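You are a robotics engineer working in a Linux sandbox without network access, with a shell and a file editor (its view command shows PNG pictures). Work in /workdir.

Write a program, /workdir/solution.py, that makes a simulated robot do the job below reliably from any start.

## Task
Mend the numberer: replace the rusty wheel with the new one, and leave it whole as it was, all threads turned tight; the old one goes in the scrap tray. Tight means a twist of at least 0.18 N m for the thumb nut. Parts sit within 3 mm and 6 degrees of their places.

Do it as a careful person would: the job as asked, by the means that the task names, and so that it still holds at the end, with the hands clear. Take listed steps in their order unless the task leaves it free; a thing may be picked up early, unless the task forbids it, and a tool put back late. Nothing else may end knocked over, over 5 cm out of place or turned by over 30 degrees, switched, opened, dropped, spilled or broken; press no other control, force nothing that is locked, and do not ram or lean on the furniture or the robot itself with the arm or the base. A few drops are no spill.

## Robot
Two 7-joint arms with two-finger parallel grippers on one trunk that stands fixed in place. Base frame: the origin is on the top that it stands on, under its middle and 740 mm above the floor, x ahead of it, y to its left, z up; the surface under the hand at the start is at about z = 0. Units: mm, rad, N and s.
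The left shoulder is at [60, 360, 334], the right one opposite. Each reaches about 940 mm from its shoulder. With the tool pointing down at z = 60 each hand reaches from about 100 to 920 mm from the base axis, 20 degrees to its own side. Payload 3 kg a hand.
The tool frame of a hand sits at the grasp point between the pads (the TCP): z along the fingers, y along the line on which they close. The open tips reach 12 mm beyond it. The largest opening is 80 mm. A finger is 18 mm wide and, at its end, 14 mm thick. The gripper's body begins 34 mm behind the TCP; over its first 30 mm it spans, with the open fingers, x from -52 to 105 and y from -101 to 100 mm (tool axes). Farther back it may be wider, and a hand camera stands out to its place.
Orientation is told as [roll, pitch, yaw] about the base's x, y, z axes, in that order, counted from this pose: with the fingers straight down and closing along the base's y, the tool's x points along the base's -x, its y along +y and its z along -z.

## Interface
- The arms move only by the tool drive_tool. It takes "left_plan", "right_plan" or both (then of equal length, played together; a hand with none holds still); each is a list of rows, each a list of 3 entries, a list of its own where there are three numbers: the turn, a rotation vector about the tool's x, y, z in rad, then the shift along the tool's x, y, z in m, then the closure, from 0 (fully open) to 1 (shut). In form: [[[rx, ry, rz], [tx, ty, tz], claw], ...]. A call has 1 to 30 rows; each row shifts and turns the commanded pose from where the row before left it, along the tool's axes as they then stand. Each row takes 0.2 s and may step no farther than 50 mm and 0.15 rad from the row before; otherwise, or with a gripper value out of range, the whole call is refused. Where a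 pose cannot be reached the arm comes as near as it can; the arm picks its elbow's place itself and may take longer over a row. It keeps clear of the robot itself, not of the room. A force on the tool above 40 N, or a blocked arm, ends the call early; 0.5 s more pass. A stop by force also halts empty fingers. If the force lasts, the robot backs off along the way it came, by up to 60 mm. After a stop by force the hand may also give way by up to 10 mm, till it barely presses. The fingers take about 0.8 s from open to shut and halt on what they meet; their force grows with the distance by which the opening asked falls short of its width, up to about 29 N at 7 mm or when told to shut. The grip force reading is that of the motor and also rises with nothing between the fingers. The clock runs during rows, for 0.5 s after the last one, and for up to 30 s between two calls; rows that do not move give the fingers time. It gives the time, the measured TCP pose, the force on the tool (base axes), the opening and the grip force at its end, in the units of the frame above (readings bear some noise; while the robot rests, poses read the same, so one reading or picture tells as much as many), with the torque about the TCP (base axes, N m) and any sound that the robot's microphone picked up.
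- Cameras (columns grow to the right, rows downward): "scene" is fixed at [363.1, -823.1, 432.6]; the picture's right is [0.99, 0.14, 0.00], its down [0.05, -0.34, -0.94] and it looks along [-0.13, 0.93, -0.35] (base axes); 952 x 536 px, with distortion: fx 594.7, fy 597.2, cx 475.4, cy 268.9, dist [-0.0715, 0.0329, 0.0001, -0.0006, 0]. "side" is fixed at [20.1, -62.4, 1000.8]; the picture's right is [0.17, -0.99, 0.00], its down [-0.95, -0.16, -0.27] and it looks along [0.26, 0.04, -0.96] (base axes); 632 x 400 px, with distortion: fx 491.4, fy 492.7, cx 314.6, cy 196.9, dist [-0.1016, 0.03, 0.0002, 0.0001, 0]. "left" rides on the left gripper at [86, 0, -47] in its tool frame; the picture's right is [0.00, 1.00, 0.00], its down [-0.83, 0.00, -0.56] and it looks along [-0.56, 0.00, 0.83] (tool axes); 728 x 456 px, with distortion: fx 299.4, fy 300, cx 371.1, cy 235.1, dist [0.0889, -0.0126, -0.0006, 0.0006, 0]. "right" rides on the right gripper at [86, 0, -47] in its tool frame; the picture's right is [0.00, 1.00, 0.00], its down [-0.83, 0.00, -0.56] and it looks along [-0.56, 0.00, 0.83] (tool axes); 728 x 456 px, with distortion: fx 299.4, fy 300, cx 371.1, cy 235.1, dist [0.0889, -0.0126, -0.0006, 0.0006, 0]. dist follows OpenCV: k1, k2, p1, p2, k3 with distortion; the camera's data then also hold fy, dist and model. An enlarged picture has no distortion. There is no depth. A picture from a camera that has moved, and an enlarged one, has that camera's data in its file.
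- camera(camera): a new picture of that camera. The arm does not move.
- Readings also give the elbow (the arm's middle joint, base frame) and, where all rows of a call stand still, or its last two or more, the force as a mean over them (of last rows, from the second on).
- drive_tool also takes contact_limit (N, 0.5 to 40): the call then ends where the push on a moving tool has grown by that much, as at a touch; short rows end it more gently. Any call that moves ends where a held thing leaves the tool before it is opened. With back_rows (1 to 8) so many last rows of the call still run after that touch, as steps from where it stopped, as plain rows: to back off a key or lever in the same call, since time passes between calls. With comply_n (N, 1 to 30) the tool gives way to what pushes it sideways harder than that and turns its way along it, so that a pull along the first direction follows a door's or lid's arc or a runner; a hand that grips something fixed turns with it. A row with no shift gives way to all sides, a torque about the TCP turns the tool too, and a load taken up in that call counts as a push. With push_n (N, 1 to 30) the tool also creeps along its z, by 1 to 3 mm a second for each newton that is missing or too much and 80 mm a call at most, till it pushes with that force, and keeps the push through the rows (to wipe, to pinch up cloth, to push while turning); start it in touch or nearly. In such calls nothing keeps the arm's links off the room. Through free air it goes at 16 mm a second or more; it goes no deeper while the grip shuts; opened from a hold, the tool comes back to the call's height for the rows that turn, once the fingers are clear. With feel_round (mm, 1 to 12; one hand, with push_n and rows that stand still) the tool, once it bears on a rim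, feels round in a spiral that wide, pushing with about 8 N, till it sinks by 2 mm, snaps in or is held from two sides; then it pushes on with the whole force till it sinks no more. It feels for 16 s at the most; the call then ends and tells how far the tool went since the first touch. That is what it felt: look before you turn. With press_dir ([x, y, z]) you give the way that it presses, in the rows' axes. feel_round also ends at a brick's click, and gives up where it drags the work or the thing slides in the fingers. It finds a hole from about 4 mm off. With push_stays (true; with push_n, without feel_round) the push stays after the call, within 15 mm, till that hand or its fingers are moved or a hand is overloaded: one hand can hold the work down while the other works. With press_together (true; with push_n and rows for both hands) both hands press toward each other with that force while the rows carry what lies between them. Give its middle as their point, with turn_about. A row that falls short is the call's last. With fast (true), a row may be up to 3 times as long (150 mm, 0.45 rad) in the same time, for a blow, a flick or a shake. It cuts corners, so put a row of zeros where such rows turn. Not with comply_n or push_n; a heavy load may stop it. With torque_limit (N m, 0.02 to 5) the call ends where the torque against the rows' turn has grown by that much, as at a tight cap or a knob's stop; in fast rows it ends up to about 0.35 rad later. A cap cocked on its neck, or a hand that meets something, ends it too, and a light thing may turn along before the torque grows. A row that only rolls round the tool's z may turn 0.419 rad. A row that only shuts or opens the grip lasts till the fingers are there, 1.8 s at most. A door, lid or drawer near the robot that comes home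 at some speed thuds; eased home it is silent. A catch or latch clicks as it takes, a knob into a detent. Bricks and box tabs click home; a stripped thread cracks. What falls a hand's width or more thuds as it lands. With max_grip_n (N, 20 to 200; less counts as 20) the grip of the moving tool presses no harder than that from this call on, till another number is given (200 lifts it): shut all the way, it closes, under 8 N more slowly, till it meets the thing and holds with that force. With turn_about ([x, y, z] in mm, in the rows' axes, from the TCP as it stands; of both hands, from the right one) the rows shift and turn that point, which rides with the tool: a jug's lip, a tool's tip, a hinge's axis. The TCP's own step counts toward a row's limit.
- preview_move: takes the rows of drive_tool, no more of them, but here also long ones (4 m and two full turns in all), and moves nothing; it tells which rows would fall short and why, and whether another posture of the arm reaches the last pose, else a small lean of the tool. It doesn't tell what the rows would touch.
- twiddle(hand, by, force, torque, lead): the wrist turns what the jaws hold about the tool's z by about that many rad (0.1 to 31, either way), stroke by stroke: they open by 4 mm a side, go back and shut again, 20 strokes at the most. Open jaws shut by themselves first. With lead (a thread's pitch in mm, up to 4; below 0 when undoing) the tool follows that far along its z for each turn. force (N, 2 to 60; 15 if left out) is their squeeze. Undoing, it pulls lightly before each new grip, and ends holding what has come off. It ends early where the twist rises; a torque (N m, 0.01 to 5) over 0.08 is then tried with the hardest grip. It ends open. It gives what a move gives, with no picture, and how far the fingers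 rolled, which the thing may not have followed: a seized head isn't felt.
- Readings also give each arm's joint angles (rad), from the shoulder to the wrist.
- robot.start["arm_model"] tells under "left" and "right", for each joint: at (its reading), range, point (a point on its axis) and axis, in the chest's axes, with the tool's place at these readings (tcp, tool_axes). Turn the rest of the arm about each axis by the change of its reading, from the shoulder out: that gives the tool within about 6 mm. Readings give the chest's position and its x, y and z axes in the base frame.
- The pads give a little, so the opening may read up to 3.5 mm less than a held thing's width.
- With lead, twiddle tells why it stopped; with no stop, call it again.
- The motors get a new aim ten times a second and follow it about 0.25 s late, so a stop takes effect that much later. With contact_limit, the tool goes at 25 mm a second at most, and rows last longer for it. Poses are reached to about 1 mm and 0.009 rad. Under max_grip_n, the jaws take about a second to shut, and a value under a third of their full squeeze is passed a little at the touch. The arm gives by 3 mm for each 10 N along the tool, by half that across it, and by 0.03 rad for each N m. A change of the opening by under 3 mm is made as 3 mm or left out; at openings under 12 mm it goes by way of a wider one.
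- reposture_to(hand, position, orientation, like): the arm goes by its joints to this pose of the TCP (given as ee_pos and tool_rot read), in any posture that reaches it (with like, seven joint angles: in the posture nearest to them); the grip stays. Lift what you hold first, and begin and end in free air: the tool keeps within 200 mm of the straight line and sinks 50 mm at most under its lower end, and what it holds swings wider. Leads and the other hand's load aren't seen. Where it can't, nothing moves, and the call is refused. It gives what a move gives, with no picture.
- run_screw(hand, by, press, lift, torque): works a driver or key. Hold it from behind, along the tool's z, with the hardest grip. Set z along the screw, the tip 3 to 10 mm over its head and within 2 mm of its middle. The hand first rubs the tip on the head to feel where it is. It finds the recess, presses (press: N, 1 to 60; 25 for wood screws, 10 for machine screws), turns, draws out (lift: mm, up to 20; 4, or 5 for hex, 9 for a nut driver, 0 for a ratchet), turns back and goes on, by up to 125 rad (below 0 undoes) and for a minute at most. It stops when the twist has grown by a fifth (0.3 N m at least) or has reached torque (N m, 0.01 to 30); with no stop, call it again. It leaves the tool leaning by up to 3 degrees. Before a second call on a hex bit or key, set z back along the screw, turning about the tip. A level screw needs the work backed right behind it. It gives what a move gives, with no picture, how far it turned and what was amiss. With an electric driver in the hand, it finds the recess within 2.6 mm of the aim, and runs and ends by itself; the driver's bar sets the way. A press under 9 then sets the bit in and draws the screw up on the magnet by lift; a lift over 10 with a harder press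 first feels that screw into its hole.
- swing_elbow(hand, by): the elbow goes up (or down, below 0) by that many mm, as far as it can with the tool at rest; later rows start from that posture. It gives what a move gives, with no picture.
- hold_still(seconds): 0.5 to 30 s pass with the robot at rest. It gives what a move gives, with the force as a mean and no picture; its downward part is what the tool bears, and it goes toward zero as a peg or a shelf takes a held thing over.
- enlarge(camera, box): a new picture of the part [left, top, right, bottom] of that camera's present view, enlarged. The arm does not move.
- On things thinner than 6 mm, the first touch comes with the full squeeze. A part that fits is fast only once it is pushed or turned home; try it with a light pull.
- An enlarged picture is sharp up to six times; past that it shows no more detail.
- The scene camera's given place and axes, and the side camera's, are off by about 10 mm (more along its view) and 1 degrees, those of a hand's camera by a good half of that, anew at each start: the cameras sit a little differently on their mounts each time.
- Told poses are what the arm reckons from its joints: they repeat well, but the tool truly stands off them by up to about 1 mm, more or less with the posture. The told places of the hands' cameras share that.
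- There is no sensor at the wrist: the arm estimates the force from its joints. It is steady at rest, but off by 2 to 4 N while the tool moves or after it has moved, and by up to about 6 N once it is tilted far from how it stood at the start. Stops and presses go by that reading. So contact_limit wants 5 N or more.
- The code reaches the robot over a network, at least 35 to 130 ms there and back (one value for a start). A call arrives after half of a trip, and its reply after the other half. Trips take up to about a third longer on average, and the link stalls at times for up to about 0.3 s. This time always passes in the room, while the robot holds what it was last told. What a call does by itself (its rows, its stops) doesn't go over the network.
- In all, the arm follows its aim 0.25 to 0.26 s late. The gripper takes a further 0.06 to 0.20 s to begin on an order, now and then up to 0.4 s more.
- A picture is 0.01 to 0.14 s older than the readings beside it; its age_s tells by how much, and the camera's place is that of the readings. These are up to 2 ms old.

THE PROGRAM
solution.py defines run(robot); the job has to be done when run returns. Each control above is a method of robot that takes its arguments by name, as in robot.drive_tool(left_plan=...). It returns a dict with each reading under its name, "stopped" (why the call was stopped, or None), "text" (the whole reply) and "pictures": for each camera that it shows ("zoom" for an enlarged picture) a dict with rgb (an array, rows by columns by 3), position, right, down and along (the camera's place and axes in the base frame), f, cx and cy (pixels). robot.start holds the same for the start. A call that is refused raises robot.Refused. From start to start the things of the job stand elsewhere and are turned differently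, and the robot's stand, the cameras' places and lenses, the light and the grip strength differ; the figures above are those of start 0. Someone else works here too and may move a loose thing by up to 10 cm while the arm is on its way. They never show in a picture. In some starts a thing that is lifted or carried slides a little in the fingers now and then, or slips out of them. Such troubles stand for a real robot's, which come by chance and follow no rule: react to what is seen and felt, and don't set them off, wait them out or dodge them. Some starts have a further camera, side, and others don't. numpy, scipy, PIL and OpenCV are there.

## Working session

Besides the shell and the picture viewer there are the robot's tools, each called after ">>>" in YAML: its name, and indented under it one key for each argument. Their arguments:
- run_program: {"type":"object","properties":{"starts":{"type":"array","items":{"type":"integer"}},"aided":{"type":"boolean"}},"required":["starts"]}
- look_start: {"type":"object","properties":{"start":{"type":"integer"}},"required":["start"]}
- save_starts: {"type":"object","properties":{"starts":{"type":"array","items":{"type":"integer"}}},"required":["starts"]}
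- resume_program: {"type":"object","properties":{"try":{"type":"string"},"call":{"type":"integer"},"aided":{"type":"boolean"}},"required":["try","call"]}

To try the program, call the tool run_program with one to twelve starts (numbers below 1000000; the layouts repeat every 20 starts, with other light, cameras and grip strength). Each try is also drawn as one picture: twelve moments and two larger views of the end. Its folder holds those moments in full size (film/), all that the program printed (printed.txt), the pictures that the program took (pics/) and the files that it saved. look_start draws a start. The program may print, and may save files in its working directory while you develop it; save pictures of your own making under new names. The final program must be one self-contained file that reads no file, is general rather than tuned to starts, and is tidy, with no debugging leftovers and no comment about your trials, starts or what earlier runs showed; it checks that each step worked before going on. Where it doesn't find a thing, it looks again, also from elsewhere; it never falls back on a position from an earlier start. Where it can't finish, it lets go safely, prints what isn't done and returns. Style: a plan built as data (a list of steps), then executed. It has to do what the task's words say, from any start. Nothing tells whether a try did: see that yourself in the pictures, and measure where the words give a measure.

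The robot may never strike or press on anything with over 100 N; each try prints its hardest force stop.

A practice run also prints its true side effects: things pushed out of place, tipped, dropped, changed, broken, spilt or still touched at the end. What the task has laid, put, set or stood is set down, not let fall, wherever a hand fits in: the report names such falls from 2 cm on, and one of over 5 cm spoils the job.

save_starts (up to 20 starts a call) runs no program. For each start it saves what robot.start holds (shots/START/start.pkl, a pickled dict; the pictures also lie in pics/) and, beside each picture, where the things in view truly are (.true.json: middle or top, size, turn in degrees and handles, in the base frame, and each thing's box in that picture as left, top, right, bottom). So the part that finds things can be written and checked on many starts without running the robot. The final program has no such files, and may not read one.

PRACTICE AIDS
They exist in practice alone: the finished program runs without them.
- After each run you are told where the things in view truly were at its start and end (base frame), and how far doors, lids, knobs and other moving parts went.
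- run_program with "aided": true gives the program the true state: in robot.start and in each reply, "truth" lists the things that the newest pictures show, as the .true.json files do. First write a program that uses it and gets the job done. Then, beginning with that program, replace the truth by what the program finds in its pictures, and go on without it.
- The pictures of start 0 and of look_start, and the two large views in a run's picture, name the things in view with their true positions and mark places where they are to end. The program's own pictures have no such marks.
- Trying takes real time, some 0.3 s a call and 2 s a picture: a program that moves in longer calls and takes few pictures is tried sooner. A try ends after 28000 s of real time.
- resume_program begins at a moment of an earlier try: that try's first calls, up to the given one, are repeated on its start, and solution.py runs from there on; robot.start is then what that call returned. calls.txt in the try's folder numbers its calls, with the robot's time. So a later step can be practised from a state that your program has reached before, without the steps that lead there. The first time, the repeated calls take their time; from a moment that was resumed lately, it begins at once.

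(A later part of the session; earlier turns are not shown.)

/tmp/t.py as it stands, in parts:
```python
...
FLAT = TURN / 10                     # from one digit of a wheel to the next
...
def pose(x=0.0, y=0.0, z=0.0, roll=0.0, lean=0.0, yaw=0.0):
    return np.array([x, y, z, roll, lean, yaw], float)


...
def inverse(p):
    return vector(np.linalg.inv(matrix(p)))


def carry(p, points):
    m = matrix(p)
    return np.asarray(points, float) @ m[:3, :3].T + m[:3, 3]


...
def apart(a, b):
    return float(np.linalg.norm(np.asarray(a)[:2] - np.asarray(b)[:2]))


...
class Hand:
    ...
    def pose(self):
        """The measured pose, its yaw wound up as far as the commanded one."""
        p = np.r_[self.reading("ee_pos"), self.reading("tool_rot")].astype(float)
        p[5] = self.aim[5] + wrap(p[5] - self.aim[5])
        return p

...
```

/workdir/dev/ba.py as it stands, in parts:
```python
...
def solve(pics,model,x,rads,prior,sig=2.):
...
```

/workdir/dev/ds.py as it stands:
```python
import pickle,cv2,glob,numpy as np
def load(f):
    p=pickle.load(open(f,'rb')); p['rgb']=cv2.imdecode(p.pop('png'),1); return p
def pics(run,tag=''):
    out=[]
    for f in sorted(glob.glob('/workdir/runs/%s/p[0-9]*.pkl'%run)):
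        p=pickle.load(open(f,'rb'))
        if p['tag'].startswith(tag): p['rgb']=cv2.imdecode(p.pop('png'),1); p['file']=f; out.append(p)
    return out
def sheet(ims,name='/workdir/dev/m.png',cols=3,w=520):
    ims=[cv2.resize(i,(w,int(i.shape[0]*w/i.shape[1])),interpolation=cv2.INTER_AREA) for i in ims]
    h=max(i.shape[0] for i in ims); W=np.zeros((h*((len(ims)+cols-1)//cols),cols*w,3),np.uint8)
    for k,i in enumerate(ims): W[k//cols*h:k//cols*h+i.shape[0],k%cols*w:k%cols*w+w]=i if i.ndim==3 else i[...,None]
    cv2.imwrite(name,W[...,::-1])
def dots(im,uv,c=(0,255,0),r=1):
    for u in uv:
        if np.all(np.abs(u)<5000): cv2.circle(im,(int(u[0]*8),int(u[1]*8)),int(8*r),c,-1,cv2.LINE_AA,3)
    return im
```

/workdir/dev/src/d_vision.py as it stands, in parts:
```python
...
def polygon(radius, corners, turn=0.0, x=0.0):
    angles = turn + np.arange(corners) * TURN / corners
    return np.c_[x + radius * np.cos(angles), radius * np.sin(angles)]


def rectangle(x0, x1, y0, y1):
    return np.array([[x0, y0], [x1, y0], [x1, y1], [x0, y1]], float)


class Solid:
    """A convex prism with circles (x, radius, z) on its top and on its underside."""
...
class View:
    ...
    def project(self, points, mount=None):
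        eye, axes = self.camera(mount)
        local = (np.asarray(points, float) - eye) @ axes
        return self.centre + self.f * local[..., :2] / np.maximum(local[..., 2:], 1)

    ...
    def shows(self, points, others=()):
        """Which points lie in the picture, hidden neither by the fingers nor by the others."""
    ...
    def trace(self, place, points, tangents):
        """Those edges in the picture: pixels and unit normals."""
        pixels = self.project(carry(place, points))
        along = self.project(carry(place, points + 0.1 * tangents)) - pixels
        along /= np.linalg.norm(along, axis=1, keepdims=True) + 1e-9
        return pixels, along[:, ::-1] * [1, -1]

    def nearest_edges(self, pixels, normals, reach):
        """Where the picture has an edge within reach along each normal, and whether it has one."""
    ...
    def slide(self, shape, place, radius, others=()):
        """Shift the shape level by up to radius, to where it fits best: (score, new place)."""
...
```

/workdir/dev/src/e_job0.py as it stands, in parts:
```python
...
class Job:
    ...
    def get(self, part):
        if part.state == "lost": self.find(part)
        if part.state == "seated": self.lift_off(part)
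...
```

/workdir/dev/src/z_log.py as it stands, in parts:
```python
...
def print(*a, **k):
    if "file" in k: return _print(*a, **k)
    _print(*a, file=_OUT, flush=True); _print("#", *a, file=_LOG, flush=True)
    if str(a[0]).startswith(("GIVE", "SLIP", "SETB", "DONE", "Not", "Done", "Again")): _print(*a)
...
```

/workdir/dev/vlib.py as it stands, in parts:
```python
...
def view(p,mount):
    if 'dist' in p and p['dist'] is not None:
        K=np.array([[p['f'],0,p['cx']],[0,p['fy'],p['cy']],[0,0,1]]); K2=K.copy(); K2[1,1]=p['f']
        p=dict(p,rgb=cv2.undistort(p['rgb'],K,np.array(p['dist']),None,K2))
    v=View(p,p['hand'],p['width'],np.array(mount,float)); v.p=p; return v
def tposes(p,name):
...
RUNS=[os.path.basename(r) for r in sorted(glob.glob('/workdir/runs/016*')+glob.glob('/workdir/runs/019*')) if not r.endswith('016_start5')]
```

View /workdir/dev/m.png

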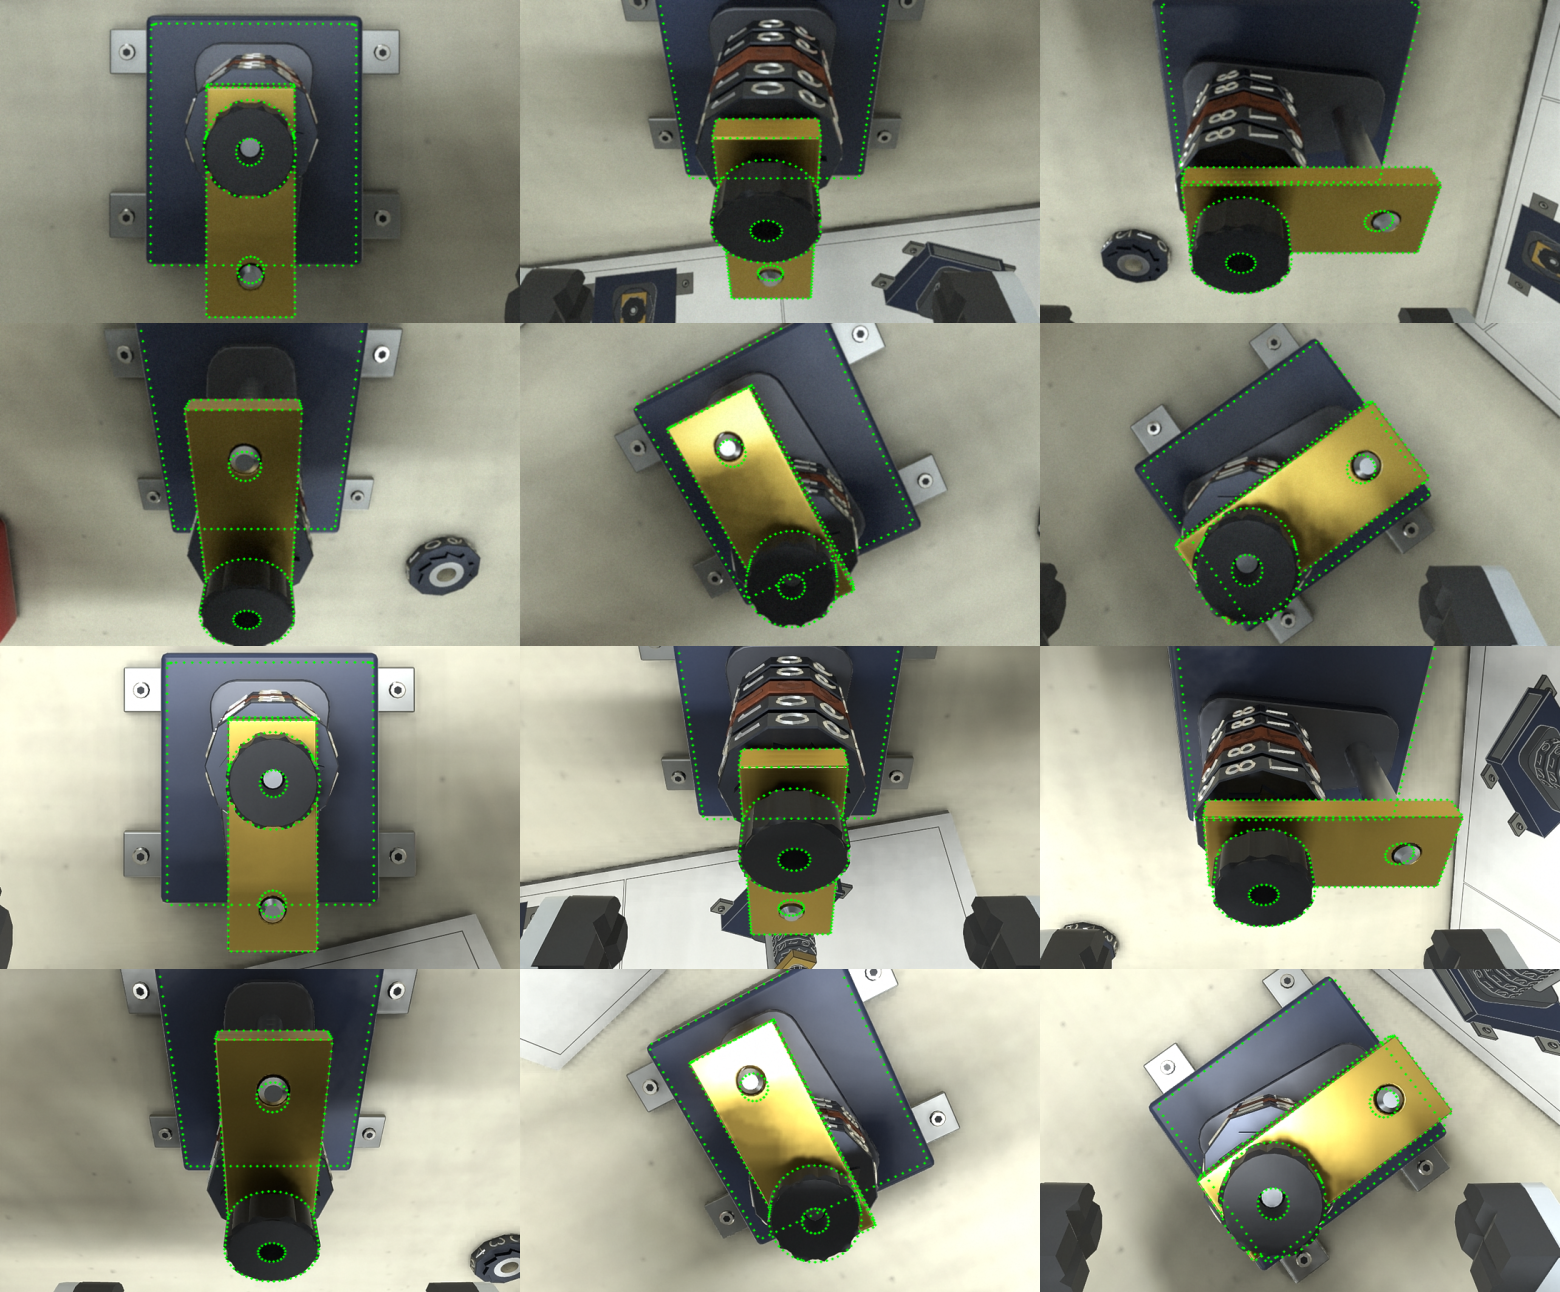

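```bash
cd /workdir/dev && cat > t2.py <<'EOF'
from vlib import *
from scipy import sparse
M=pickle.load(open('mounts.pkl','rb'))
D=dict(bx0=-18,bx1=60,bw=15,bz0=0.,pin=45,hr=4.5,hr2=4.5,nr=14.6,nz0=5,nz1=16.5,nh=4.2,ax0=-38,ax1=76,aw=48,az0=3,az1=20,wr=24,wz0=.3,wz1=8.4,ring=11,bore=6.4)
def build(d):
    return dict(b=Solid(rectangle(d['bx0'],d['bx1'],-d['bw'],d['bw']),d['bz0'],9,creases=True,top=[(0,d['hr'],9),(d['pin'],d['hr2'],9)]),
     n=Solid(polygon(d['nr'],24),d['nz0'],d['nz1'],top=[(0,d['nh'],17)]),a=Solid(rectangle(d['ax0'],d['ax1'],-d['aw'],d['aw']),d['az0'],d['az1'],spacing=3.1),
     w=Solid(polygon(d['wr'],10,FLAT/2),d['wz0'],d['wz1'],top=[(0,d['ring'],12),(0,d['bore'],12)]))
TOWER=[Solid(polygon(25,10),30,90,spacing=99),Solid(rectangle(-18,60,-15,15),91,100,spacing=99),Solid(polygon(15,10),100,117,spacing=99)]
S=[];nx=0;X=[];SP=[]
def add(v,sp):
    global nx; i=nx; X.extend(v); SP.extend(sp); nx+=len(v); return i
for run in RUNS:
    P=pics(run); cal=[p for p in P if p['tag']=='cal']; N=pose(*tposes(cal[0],'thumb nut')[0][:2]); im=add(M[run],[5,5,6,9,9,9]); iN=add([0,0,-.4,0],[1,1,.7,.01])
    for p in cal:
        v=view(p,M[run]); io=add([0,0,0,0],[.25,.25,.25,.003])
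        for k,z in (('b',91),('n',100),('a',0)): S.append((v,im,iN,io,k,N+pose(z=z)))
    for p in P:
        if p['tag'].startswith('loose') and 'rusty' not in p['tag']:
            name={'nut':'thumb nut','bridge':'brass bridge'}.get(p['tag'][6:],'wheel'); c=[q for q in tposes(p,name) if apart(q,p['hand'])<10]
            if not c: continue
            c=c[0]; c[2]=0; k=name.split()[-1][0]; v=view(p,M[run]); c=v.slide([build(D)[k]],c,3)[1]
            S.append((v,im,add([0,0,0,0],[1,1,.6,.03]),add([0,0,0,0],[.01,.01,.01,.0001]),k,c))
X=np.array(X,float); SP=np.array(SP,float); X0=X.copy(); keys=list(D); print(len(S),nx)
for it,reach in enumerate([10,8,6,4,3,3]):
    B=build(D); dB={}
    for q in keys:
        for e in (1e-3,-1e-3):
            b=build({**D,q:D[q]+e})
            if all(b[k].points.shape==B[k].points.shape for k in B): dB[q]={k:(b[k].points-B[k].points)/e for k in B}; break
    rows=[];R=[];G=[]
    for v,im,iN,io,k,base in S:
        def pl(x): o=x[iN:iN+4]+x[io:io+4]; return base+pose(*o[:3],yaw=o[3])
        v.mount=X[im:im+6]; s=B[k]; p0=pl(X); eye=carry(inverse(p0),v.eye)
        f=np.r_[s.normals@eye>s.offsets,False][s.faces]; sh=f.any(1) if s.creases else f[:,0]!=f[:,1]
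        oth=[(TOWER,p0)] if k=='a' else [([B['n']],p0+pose(z=9))] if k=='b' and base[2]>50 else []
        sh&=v.shows(carry(p0,s.points),oth)
        if k=='b' and base[2]>50: sh&=~((s.faces[:,1]==-1)&(s.points[:,0]<20))
        if sh.sum()<5: continue
        px,n=v.trace(p0,s.points[sh],s.tangents[sh]); fd,th=v.nearest_edges(px,n,reach); idx=np.where(sh)[0][th]; fd=fd[th]; n=n[th]
        g=lambda x,pts=s.points[idx]: ((v.project(carry(pl(x),pts),x[im:im+6])-fd)*n).sum(1)
        r=g(X); J=np.zeros((len(r),nx+len(keys)))
        for j in [*range(im,im+6),*range(iN,iN+4),*range(io,io+4)]:
            x=X.copy(); x[j]+=1e-4; J[:,j]=(g(x)-r)/1e-4
        for j,q in enumerate(keys):
            if abs(dB[q][k]).max()>0: J[:,nx+j]=(g(X,s.points[idx]+1e-3*dB[q][k][idx])-r)/1e-3
        rows.append(sparse.csr_matrix(J)); R.append(r); G+= [k]*len(r)
    J=sparse.vstack(rows); r=np.concatenate(R); sp=np.r_[SP,np.full(len(keys),3.)]; d=np.zeros(len(sp)); G=np.array(G)
    for _ in range(6):
        w=.25/(1+((r+J@d)/max(.8,reach/4))**2); H=(J.T@sparse.diags(w)@J).toarray()+np.diag(1/sp**2)
        d=np.linalg.solve(H,-J.T@(w*r)-np.r_[X-X0,np.zeros(len(keys))]/sp**2)
    X+=d[:nx]
    for j,q in enumerate(keys): D[q]+=d[nx+j]
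    print(reach,{k:round(float(np.median(abs(r[G==k]))),2) for k in 'bnaw'})
print({k:round(float(v),2) for k,v in D.items()})
seen=set()
for (v,im,iN,io,k,base),run in zip([s for s in S if s[4]=='a'][::6],RUNS): print(run,X[im:im+6],X[im:im+6]-M[run],X[iN:iN+4]*[1,1,1,1000]); M[run]=X[im:im+6].copy()
print('loose z',{k:np.round([np.mean(z),np.std(z)],2) for k in 'bnw' for z in [[X[s[2]+2] for s in S if s[4]==k and s[5][2]<1 and s[4]!='a']]})
pickle.dump(M,open('mounts2.pkl','wb'))
EOF
time python3 t2.py
```

```text
315 1090
10 {'b': 1.4, 'n': 1.78, 'a': 3.33, 'w': 0.94}
8 {'b': 0.79, 'n': 0.99, 'a': 0.39, 'w': 0.25}
6 {'b': 0.78, 'n': 0.91, 'a': 0.32, 'w': 0.24}
4 {'b': 0.68, 'n': 0.81, 'a': 0.31, 'w': 0.21}
3 {'b': 0.6, 'n': 0.7, 'a': 0.29, 'w': 0.18}
3 {'b': 0.57, 'n': 0.66, 'a': 0.28, 'w': 0.16}
{'bx0': -17.91, 'bx1': 59.75, 'bw': 14.92, 'bz0': 0.02, 'pin': 45.57, 'hr': 4.5, 'hr2': 4.46, 'nr': 14.94, 'nz0': 6.29, 'nz1': 15.83, 'nh': 4.27, 'ax0': -39.66, 'ax1': 74.69, 'aw': 49.65, 'az0': 3.79, 'az1': 17.49, 'wr': 23.96, 'wz0': 0.43, 'wz1': 8.46, 'ring': 11.03, 'bore': 6.38}
016_start2 [ -0.95   3.41   3.78   2.63  -7.56 -13.97] [-0.01  0.37  0.18  1.51 -0.83 -4.62] [ 0.23 -0.12 -0.39  0.73]
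016_start3 [ -2.34   3.81  -4.29 -14.23  -5.57   6.37] [-0.24  0.02  0.61  0.15  0.44 -4.89] [ 0.04  0.5  -0.88 -0.23]
016_start4 [-2.89 -7.25  2.02 -7.54  9.67 13.59] [-0.17  0.33  0.59  1.22  0.88 -1.33] [ 0.24  0.18 -0.29  0.5 ]
016_start6 [ 4.34 -4.02  0.36  3.97 -4.9  -5.61] [ 0.27  0.39  0.24  1.65 -2.33 -3.23] [ 0.31  0.   -0.19  4.94]
016_start7 [ 2.37 -4.59 -1.14  1.87  3.63  3.64] [ 0.02  0.27  0.44  1.01 -0.33 -1.66] [ 0.35  0.12 -0.24  2.7 ]
019_start10 [ 2.34 -4.75  1.71 -1.26  4.18 -2.08] [ 0.36  0.37  0.56  1.41 -2.87 -3.39] [-0.07 -0.22 -0.61  6.94]
019_start11 [ 9.04 -2.71 -5.08 -4.11 -2.05 -9.42] [-0.4   0.44  0.47  2.36  1.51 -6.09] [ 0.73 -0.   -0.39  0.49]
019_start12 [-3.45  0.57  1.21  6.79 -0.33 -0.87] [-0.14 -0.02  0.75 -0.72  0.59 -3.22] [ 0.01 -0.05 -0.41  1.37]
019_start23 [ -0.23  -1.13  -4.44 -11.52 -13.24   4.79] [ 0.14 -0.02  0.73 -0.64 -0.99 -0.11] [-0.64 -0.13 -0.25  2.52]
019_start25 [-3.    0.04 -7.19 -7.64 -5.21 -8.44] [-0.17  1.01  0.03  5.63 -1.02 -8.91] [-0.44 -0.09 -0.44  1.27]
019_start27 [ -0.43   1.22 -11.07  -4.46  -7.84   1.32] [ 0.1  -0.04  0.8  -0.89 -1.   -3.71] [ 0.01 -0.28 -0.71  0.95]
019_start8 [ 5.34 -8.98  3.26 13.    5.61  1.29] [-0.06  0.73  0.45  4.49 -0.92 -6.73] [-0.7  -0.5  -0.92 -2.02]
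019_start9 [ 6.51  6.01 -3.61 10.71 -2.55  3.49] [ 0.01 -0.07  0.75 -1.41 -0.31 -3.75] [ 0.57  0.2  -0.37  0.05]
loose z {'b': array([nan, nan]), 'n': array([0.  , 0.08]), 'w': array([-0.02,  0.2 ])}
numpy/_core/fromnumeric.py:3860: RuntimeWarning: Mean of empty slice.
  return _methods._mean(a, axis=axis, dtype=dtype,
numpy/_core/_methods.py:144: RuntimeWarning: invalid value encountered in scalar divide
  ret = ret.dtype.type(ret / rcount)
numpy/_core/_methods.py:222: RuntimeWarning: Degrees of freedom <= 0 for slice
  ret = _var(a, axis=axis, dtype=dtype, out=out, ddof=ddof,
numpy/_core/_methods.py:180: RuntimeWarning: invalid value encountered in divide
  arrmean = um.true_divide(arrmean, div, out=arrmean,
numpy/_core/_methods.py:214: RuntimeWarning: invalid value encountered in scalar divide
  ret = ret.dtype.type(ret / rcount)

real	0m19.619s
user	0m18.180s
sys	0m1.544s
```

```bash
cd /workdir/dev/src; wc -l *; cat a_core.py b_hand.py
```

```text
   95 a_core.py
  107 b_hand.py
  116 c_room.py
   41 d_true_eyes.py
  229 d_vision.py
  180 e_job0.py
   27 z_log.py
  795 total
"""Mend the numberer: swap its rusty wheel for the new one and scrap the old one.

The left hand does the work and the looking. A pose is (x, y, z, roll, lean, yaw) in mm and rad.
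A hand's frame is upright when the fingers point down: they close along y, the camera is at -x.
A part's frame lies on its underside, in the middle of the hole that goes on the spindle.
"""
import math
from dataclasses import dataclass

import cv2
import numpy as np
from scipy.spatial.transform import Rotation

TURN = 2 * math.pi
FLAT = TURN / 10                     # from one digit of a wheel to the next
TOOL = np.diag([-1.0, 1.0, -1.0])    # the robot's tool axes in the hand's frame


class Setback(Exception):
    """A step went wrong in a way that another attempt may put right."""


class Slipped(Setback):
    """The held part has left the fingers."""


class GiveUp(Exception):
    """The job cannot be finished."""


# ---------------------------------------------------------------- geometry

def pose(x=0.0, y=0.0, z=0.0, roll=0.0, lean=0.0, yaw=0.0):
    return np.array([x, y, z, roll, lean, yaw], float)


def matrix(p):
    m = np.eye(4)
    m[:3, :3] = Rotation.from_euler("xyz", p[3:]).as_matrix()
    m[:3, 3] = p[:3]
    return m


def wrap(angle, period=TURN):
    return (angle + period / 2) % period - period / 2


def vector(m, near_yaw=0.0):
    p = np.r_[m[:3, 3], Rotation.from_matrix(m[:3, :3]).as_euler("xyz")]
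    p[5] = near_yaw + wrap(p[5] - near_yaw)
    return p


def chain(a, b, near_yaw=0.0):
    """Pose b, which is given in frame a, in a's own parent frame."""
    return vector(matrix(a) @ matrix(b), near_yaw)


def inverse(p):
    return vector(np.linalg.inv(matrix(p)))


def carry(p, points):
    m = matrix(p)
    return np.asarray(points, float) @ m[:3, :3].T + m[:3, 3]


def at_height(p, z):
    return np.r_[p[:2], z, p[3:]]


def raised(p, dz):
    return at_height(p, p[2] + dz)


def apart(a, b):
    return float(np.linalg.norm(np.asarray(a)[:2] - np.asarray(b)[:2]))


def tilt(p):
    return math.acos(np.clip(matrix(p)[2, 2], -1, 1))


def between(start, goals, step, turn):
    """Evenly spaced poses from start through the goals, without start itself."""
    way = []
    for goal in goals:
        change = goal - start
        n = max(1, math.ceil(np.linalg.norm(change[:3]) / step),
                math.ceil(np.linalg.norm(change[3:]) / turn))
        way += [start + change * (i + 1) / n for i in range(n)]
        start = goal
    return way


# ---------------------------------------------------------------- the hands

class Hand:
    """Moves one arm to poses in the base frame and keeps track of its commanded pose."""

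    def __init__(self, robot, side):
        self.robot, self.side, self.reply = robot, side, robot.start
        self.aim = pose()
        self.aim = self.pose
        self.opening = 80.0
        self.load = None

    def reading(self, name):
        return self.reply[f"{self.side}_{name}"]

    @property
    def width(self):
        return self.reading("width")

    @property
    def pose(self):
        """The measured pose, its yaw wound up as far as the commanded one."""
        p = np.r_[self.reading("ee_pos"), self.reading("tool_rot")].astype(float)
        p[5] = self.aim[5] + wrap(p[5] - self.aim[5])
        return p

    @property
    def joints(self):
        return list(self.reading("joint angles"))

    def rows(self, way):
        rows, before = [], matrix(self.aim)
        for p in way:
            step = np.linalg.inv(before) @ matrix(p)
            turn = TOOL @ Rotation.from_matrix(step[:3, :3]).as_rotvec()
            rows.append([turn.tolist(), (TOOL @ step[:3, 3] / 1000).tolist(), 1 - self.opening / 80])
            before = matrix(p)
        return {f"{self.side}_plan": rows}

    def reaches(self, *goals):
        way = between(self.aim, goals, 400, 0.5)
        told = self.robot.preview_move(**self.rows(way))
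        return not told.get(f"{self.side} hand would fall short")

    def drive(self, way, **options):
        """Play the way, and return why it was stopped, if it was."""
        for i in range(0, len(way), 30):
            piece, start = way[i:i + 30], self.aim
            self.reply = self.robot.drive_tool(**self.rows(piece), **options)
            stop, self.aim = self.reply["stopped"], piece[-1]
            if stop:
                line = np.array([start] + between(start, piece, 0.1, 0.002))
                self.aim = line[np.linalg.norm(line[:, :3] - self.pose[:3], axis=1).argmin()]
                if "row's line" not in stop:
                    self.aim = self.pose
            if self.load and self.width < self.load.kind.width - 8:
                raise Slipped(f"the {self.load.name} has left the fingers")
            if stop:
                return stop
        return None

    def move(self, *goals, step=30):
        stop = self.drive(between(self.aim, goals, step, 0.13))
        if stop:
            raise Setback(f"a move was stopped: {stop}")
        off = self.pose - self.aim
        if np.linalg.norm(off[:3]) > 4 or np.linalg.norm(off[3:]) > 0.04:
            self.aim = self.pose
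            raise Setback("the arm fell short of a pose")

    def lower(self, z, force=7):
        """Go straight down to z or to a touch, and return the height reached."""
        self.drive(between(self.aim, [at_height(self.aim, z)], 2, 0.13), contact_limit=force)
        return self.pose[2]

    def feel(self, radius):
        """Feel round on a rim for the way down, and return the height reached."""
        down = TOOL @ matrix(self.aim)[:3, :3].T @ [0, 0, -1.0]
        self.drive([self.aim] * 2, push_n=8, feel_round=radius, press_dir=down.tolist())
        self.aim = self.pose
        return self.aim[2]

    def jaws(self, opening):
        self.opening = opening
        self.drive([self.aim] * 2)
        return self.width

    def twiddle(self, **options):
        wrist = self.joints[6]
        self.reply = self.robot.twiddle(hand=self.side, **options)
        self.aim = self.aim + pose(yaw=self.joints[6] - wrist)
        self.aim, self.opening = self.pose, self.width
        return self.reply["stopped"] or ""

    def reposture(self, goal, joints):
        try:
            self.reply = self.robot.reposture_to(
                hand=self.side, position=goal[:3].tolist(),
                orientation=wrap(goal[3:]).tolist(), like=list(joints))
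        except self.robot.Refused:
            return False
        self.aim = goal
        if self.reply["stopped"]:
            self.aim = self.pose
        return True
```

```bash
cd /workdir/dev/src; cat c_room.py d_vision.py
```

```text
# ---------------------------------------------------------------- the parts and the room

LEAN = 0.66                          # lets the palm pass beside the stud
WHEEL_HEIGHT = 12.0
STACK_FOOT = 30.0
WHEEL_COUNT = 5
BRIDGE_SEAT = 91.0
NUT_SEAT = 100.0
STUD_TIP = 111.0
PITCH = 1.25
TIGHT = 0.3                          # N m asked of the wrist, well over the 0.18 needed
MID_YAW = -1.7                       # the middle of the left wrist's range
YAW_REACH = 2.3


@dataclass(eq=False)
class Kind:
    name: str
    low: tuple                       # corners of the bounding box
    high: tuple
    width: float                     # between the pads
    opening: float
    grips: list                      # upright hand poses in the part's frame
    seat_grip: np.ndarray            # the hand's pose for work on the spindle


WHEEL = Kind("wheel", (-24, -24, 0), (24, 24, 12), 44.6, 58,
             [pose(z=13.2, yaw=(k + 0.5) * FLAT) for k in range(10)],
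             pose(1.8, 2.4, 16.0, lean=LEAN, yaw=1.5 * FLAT))
BRIDGE = Kind("bridge", (-18, -15, 0), (60, 15, 9), 29.6, 44,
              [pose(21, z=13.2), pose(21, z=13.2, yaw=math.pi)], pose(21, z=13.2))
NUT = Kind("nut", (-15, -15, 0), (15, 15, 17), 28.2, 44,
           [pose(z=17, yaw=k * TURN / 12) for k in range(12)], pose(z=17))


@dataclass(eq=False)
class Part:
    name: str
    kind: Kind
    seat: np.ndarray                 # its place in the numberer's frame
    state: str = "seated"            # seated, held, loose, lost or scrapped
    pose: np.ndarray = None          # in the base frame, when last seen
    held: np.ndarray = None          # in the hand's frame
    rusty: bool = False


def box_points(low, high, spacing=12):
    """Points on the faces of a box."""
    axes = [np.linspace(a, b, 1 + math.ceil((b - a) / spacing)) for a, b in zip(low, high)]
    grid = np.stack(np.meshgrid(*axes), -1).reshape(-1, 3)
    return grid[((grid == low) | (grid == high)).any(1)]


HAND_BODY = np.vstack([box_points(*corners) for corners in (
    ((-19, -101, 34), (19, 101, 50), 12),        # palm
    ((-27, -102, 50), (27, 102, 105), 20),
    ((28, -17, 34), (52, 17, 82), 12),           # block opposite the camera
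    ((-101, -20, 40), (-80, 20, 60), 12),        # camera
    ((-110, -20, 60), (-72, 20, 85), 14),
    ((-72, -8, 62), (-27, 8, 95), 14),
    ((-70, -70, 105), (70, 70, 165), 30),        # wrist
    ((-100, -100, 185), (100, 100, 300), 50))])


def hand_points(opening, load=None):
    points = [HAND_BODY]
    for side in (-1, 1):
        points.append(box_points((-9, opening / 2, -12), (9, opening / 2 + 14, 10), 9) * [1, side, 1])
        points.append(box_points((-11, opening / 2, 10), (11, opening / 2 + 26, 34), 12) * [1, side, 1])
    if load:
        points.append(carry(load.held, box_points(load.kind.low, load.kind.high)))
    return np.vstack(points)


def box_distance(place, low, high, points):
    m = matrix(place)
    local = (points - m[:3, 3]) @ m[:3, :3]
    outside = np.maximum(low - local, local - high)
    return np.linalg.norm(np.maximum(outside, 0), axis=-1) + np.minimum(outside.max(-1), 0)


class Room:
    """Where things stand, and how much room that leaves the hand."""

    def __init__(self):
        self.numberer = self.tray = self.leaflet = None
        self.parts = []
        self.bare = lambda points: np.zeros(len(points), bool)

    def boxes(self, without=()):
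        boxes = []
        if self.numberer is not None and "numberer" not in without:
            boxes += [(self.numberer, (-38, -66, 0), (76, 66, 8)),
                      (self.numberer, (-38, -48, 0), (76, 48, STACK_FOOT)),
                      (self.numberer, (-6, -6, 0), (6, 6, STUD_TIP)),
                      (self.numberer, (38, -6, 0), (50, 6, 103))]
            boxes += [(chain(self.numberer, p.seat), p.kind.low, p.kind.high)
                      for p in self.parts if p.state == "seated"]
        if self.tray is not None:
            boxes += [(self.tray, (-70, y - 3, 0), (70, y + 3, 32)) for y in (-53, 53)]
            boxes += [(self.tray, (x - 3, -55, 0), (x + 3, 55, 32)) for x in (-68, 68)]
            if "tray" not in without:
                boxes.append((self.tray, (-70, -55, 0), (70, 55, 32)))
        if self.leaflet is not None:
            boxes.append(self.leaflet)
        return boxes + [(p.pose, p.kind.low, p.kind.high) for p in self.parts
                        if p.state in ("loose", "scrapped") and p not in without]

    def clearance(self, points, without=()):
        """The least distance from the points (the last axis but one) to anything in the room."""
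        return np.min([box_distance(*box, points).min(-1) for box in self.boxes(without)], axis=0)

    def room_along(self, way, body, without=()):
        return float(self.clearance(np.vstack([carry(p, body) for p in way]), without))


# ---------------------------------------------------------------- shapes as a camera sees them

def polygon(radius, corners, turn=0.0, x=0.0):
    angles = turn + np.arange(corners) * TURN / corners
    return np.c_[x + radius * np.cos(angles), radius * np.sin(angles)]


def rectangle(x0, x1, y0, y1):
    return np.array([[x0, y0], [x1, y0], [x1, y1], [x0, y1]], float)


class Solid:
    """A convex prism with circles (x, radius, z) on its top and on its underside."""

    def __init__(self, outline, low, high, top=(), under=(), creases=False, spacing=2.0):
        sides = np.roll(outline, -1, 0) - outline
        lengths = np.linalg.norm(sides, axis=1)
        along = np.c_[sides / lengths[:, None], 0 * lengths]
        outward = np.cross(along, [0, 0, 1])
        self.normals = np.vstack([[0, 0, -1], [0, 0, 1], outward])
        self.offsets = np.r_[-low, high, (outward[:, :2] * outline).sum(1)]
        self.creases = creases

        def spread(length):
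            n = max(1, round(length / spacing))
            return (np.arange(n) + 0.5) / n

        edges = []                   # point, direction, the two faces that meet there
        for i, (corner, side) in enumerate(zip(outline, sides)):
            for face, z in enumerate((low, high)):
                edges += [[*(corner + t * side), z, *along[i], face, i + 2] for t in spread(lengths[i])]
            before = (i - 1) % len(outline)
            edges += [[*corner, low + t * (high - low), 0, 0, 1, before + 2, i + 2] for t in spread(high - low)]
        for face, circles in enumerate((under, top)):
            for x, r, z in circles:
                edges += [[x + r * math.cos(a), r * math.sin(a), z, -math.sin(a), math.cos(a), 0, face, -1]
                          for a in TURN * spread(1.5 * TURN * r)]
        edges = np.array(edges)
        self.points, self.tangents, self.faces = edges[:, :3], edges[:, 3:6], edges[:, 6:].astype(int)

    def edges(self, eye):
        facing = np.r_[self.normals @ eye > self.offsets, False][self.faces]
        shown = facing.any(1) if self.creases else facing[:, 0] != facing[:, 1]
        return self.points[shown], self.tangents[shown]

    def hides(self, points, eye):
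        room = self.offsets - points @ self.normals.T
        rate = (eye - points) @ self.normals.T
        share = room / np.where(np.abs(rate) < 1e-9, 1e-9, rate)
        enter = np.where(rate < 0, share, 0).max(1)
        leave = np.where(rate >= 0, share, 1).min(1)
        return (leave - np.maximum(enter, 0)) * np.linalg.norm(eye - points, axis=1) > 0.5


DECAGON = polygon(24.0, 10, FLAT / 2)
WHEEL_SHAPE = [Solid(DECAGON, 0.3, 8.4, top=[(0, 11.0, 12.0), (0, 6.4, 12.0)], under=[(0, 6.4, 0.0)])]
BRIDGE_HOLES = (0.0, 44.0)
BRIDGE_SHAPE = [Solid(rectangle(-18, 60, -15, 15), 0, 9, creases=True,
                      top=[(x, 4.5, 9.0) for x in BRIDGE_HOLES], under=[(x, 4.5, 0.0) for x in BRIDGE_HOLES])]
NUT_SHAPE = [Solid(polygon(14.6, 24), 5, 16.5, top=[(0, 4.2, 17.0)], under=[(0, 4.2, 0.0)])]
BASE_SHAPE = [Solid(rectangle(-35, 75, -47, 47), 3, 20, spacing=4)]
TRAY_SHAPE = [Solid(rectangle(-70, 70, -55, 55), 0, 32, spacing=6)]


def finger_shapes(width):
    return [Solid(rectangle(-11, 11, *sorted((side * (width / 2 - 1), side * (width / 2 + thick)))),
                  low, high, spacing=50)
            for side in (-1, 1) for thick, low, high in ((16, -13, 12), (30, 12, 60))]


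# ---------------------------------------------------------------- pictures

class View:
    """An undistorted picture of the hand's camera, with the hand as it stood."""

    def __init__(self, picture, hand_pose, width, mount):
        self.rgb = picture["rgb"]
        self.told = np.column_stack([picture[axis] for axis in ("right", "down", "along")])
        self.told_position = np.array(picture["position"], float)
        self.f, self.centre = picture["f"], np.array([picture["cx"], picture["cy"]])
        self.size = np.array(self.rgb.shape[1::-1])
        self.mount = mount           # shift (mm) and turn (mrad) of the camera from its told place
        self.fingers = (finger_shapes(width), hand_pose)
        self.smooth = cv2.GaussianBlur(16 * np.sqrt(self.rgb.astype(np.float32) + 8), (0, 0), 1.0)
        gx, gy = (cv2.Sobel(self.smooth, -1, *order, scale=1 / 8) for order in ((1, 0), (0, 1)))
        xx, yy, xy = ((a * b).mean(2) for a, b in ((gx, gx), (gy, gy), (gx, gy)))
        self.grain = np.dstack([xx - yy, 2 * xy]) / (xx + yy + 2.0 ** 2)[..., None]

    def camera(self, mount=None):
        mount = self.mount if mount is None else mount
        return (self.told_position + self.told @ mount[:3],
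                self.told @ Rotation.from_rotvec(mount[3:] / 1000).as_matrix())

    @property
    def eye(self):
        return self.camera()[0]

    def project(self, points, mount=None):
        eye, axes = self.camera(mount)
        local = (np.asarray(points, float) - eye) @ axes
        return self.centre + self.f * local[..., :2] / np.maximum(local[..., 2:], 1)

    def rays(self, pixels):
        flat = (np.asarray(pixels, float) - self.centre) / self.f
        return np.concatenate([flat, np.ones_like(flat[..., :1])], -1) @ self.camera()[1].T

    def ground(self, pixels, z=0.0):
        rays = self.rays(pixels)
        return self.eye + rays * (z - self.eye[2]) / np.minimum(rays[..., 2:], -1e-3)

    def scale(self, point):
        """Pixels per mm at that point."""
        return self.f / ((point - self.eye) @ self.camera()[1][:, 2])

    def shows(self, points, others=()):
        """Which points lie in the picture, hidden neither by the fingers nor by the others."""
        pixels = self.project(points)
        shown = ((pixels > 3) & (pixels < self.size - 4)).all(1)
        for shape, place in (self.fingers, *others):
            back = inverse(place)
            local, eye = carry(back, points), carry(back, self.eye)
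            for solid in shape:
                shown &= ~solid.hides(local, eye)
        return shown

    def edges(self, shape, place, others=()):
        """The points and directions of the shape's edges that show, in the shape's frame."""
        eye = carry(inverse(place), self.eye)
        points, tangents = map(np.vstack, zip(*(solid.edges(eye) for solid in shape)))
        shown = self.shows(carry(place, points), others)
        return points[shown], tangents[shown]

    def trace(self, place, points, tangents):
        """Those edges in the picture: pixels and unit normals."""
        pixels = self.project(carry(place, points))
        along = self.project(carry(place, points + 0.1 * tangents)) - pixels
        along /= np.linalg.norm(along, axis=1, keepdims=True) + 1e-9
        return pixels, along[:, ::-1] * [1, -1]

    def nearest_edges(self, pixels, normals, reach):
        """Where the picture has an edge within reach along each normal, and whether it has one."""
        steps = np.arange(-reach - 1, reach + 2.0)
        across = normals[:, ::-1] * [1, -1]
        profile = np.mean([sample(self.smooth, (pixels + s * across)[:, None] + steps[:, None] * normals[:, None])
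                           for s in (-2, 0, 2)], 0)
        slope = np.linalg.norm(profile[:, 2:] - profile[:, :-2], axis=-1)
        steps = steps[1:-1]
        peak = np.zeros_like(slope, bool)
        peak[:, 1:-1] = (slope[:, 1:-1] >= slope[:, :-2]) & (slope[:, 1:-1] > slope[:, 2:])
        best = (peak * np.sqrt(slope) * np.exp(-0.7 * (steps / reach) ** 2)).argmax(1).clip(1, len(steps) - 2)
        rows = np.arange(len(best))
        a, b, c = (slope[rows, best + k] for k in (-1, 0, 1))
        offset = steps[best] + np.clip((a - c) / np.minimum(2 * (a - 2 * b + c), -1e-6), -1, 1)
        return pixels + offset[:, None] * normals, peak[rows, best] & (b > 5)

    def agreement(self, shape, place, others=()):
        """For each edge point that shows, how well (up to 1) the picture has such an edge."""
        pixels, normals = self.trace(place, *self.edges(shape, place, others))
        if not len(pixels):
            return np.zeros(0)
        found, there = self.nearest_edges(pixels, normals, 3)
        return there * (sample(self.grain, found) * doubled(normals)).sum(1).clip(0)

    def slide(self, shape, place, radius, others=()):
        """Shift the shape level by up to radius, to where it fits best: (score, new place)."""
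        points, tangents = self.edges(shape, place, others)
        if len(points) < 12:
            return 0.0, place
        pixels, normals = self.trace(place, points, tangents)
        middle = carry(place, points.mean(0))
        shrink = min(1.0, 1.6 / self.scale(middle))
        reach = int(radius * self.scale(middle) * shrink) + 1
        field = cv2.resize(self.grain, None, fx=shrink, fy=shrink, interpolation=cv2.INTER_AREA)
        field = np.pad(cv2.GaussianBlur(field, (0, 0), 0.8), ((reach + 1,) * 2, (reach + 1,) * 2, (0, 0)))
        scores = np.zeros((2 * reach + 1,) * 2)
        for (u, v), way in zip(((pixels + 0.5) * shrink).astype(int) + 1, doubled(normals)):
            scores += field[v:v + 2 * reach + 1, u:u + 2 * reach + 1] @ way
        v, u = np.unravel_index(scores.argmax(), scores.shape)
        moved = self.ground(self.project(middle) + (np.array([u, v]) - reach) / shrink, middle[2])
        return scores.max() / len(points), place + pose(*(moved - middle))

    def colours(self, points):
        return sample(self.rgb, self.project(points)).astype(float)


def sample(image, pixels):
    flat = pixels.reshape(-1, 1, 2).astype(np.float32)
    values = np.vstack([cv2.remap(image, flat[i:i + 30000], None, cv2.INTER_LINEAR, borderMode=cv2.BORDER_REPLICATE)
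                        for i in range(0, len(flat), 30000)])
    return values.reshape(*pixels.shape[:-1], -1)


def doubled(normals):
    """Directions by twice their angle, so that opposite ones are the same."""
    return np.c_[normals[:, 0] ** 2 - normals[:, 1] ** 2, 2 * normals[:, 0] * normals[:, 1]]


def settle(x, spread, sightings, reaches):
    """Fit the numbers x, known to about spread, so that shapes lie on the edges in pictures.

    sightings(x) lists (view, mount, shape, place, others). The search along the edges narrows
    through reaches, in pixels.
    """
    first, x, spread = np.array(x, float), np.array(x, float), np.array(spread, float)
    for reach in reaches:
        matches = []
        for view, mount, shape, place, others in sightings(x):
            view.mount = mount
            points, tangents = view.edges(shape, place, others)
            pixels, normals = view.trace(place, points, tangents)
            found, there = view.nearest_edges(pixels, normals, reach) if len(points) else (pixels, [])
            matches.append((points[there], found[there], normals[there]))

        def misses(x):
            return np.concatenate([
                ((view.project(carry(place, points), mount) - found) * normals).sum(1)
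                for (view, mount, _, place, _), (points, found, normals) in zip(sightings(x), matches)])

        miss = misses(x)
        slopes = np.column_stack([(misses(x + 1e-3 * row) - miss) / 1e-3 for row in np.diag(spread)])
        step = np.zeros(len(x))
        for _ in range(8):
            weights = 0.25 / (1 + ((miss + slopes @ step) / max(0.8, reach / 4)) ** 2)
            step = np.linalg.solve(slopes.T @ (slopes * weights[:, None]) + np.eye(len(x)),
                                   -slopes.T @ (weights * miss) - (x - first) / spread)
        x += step * spread
    return x
```

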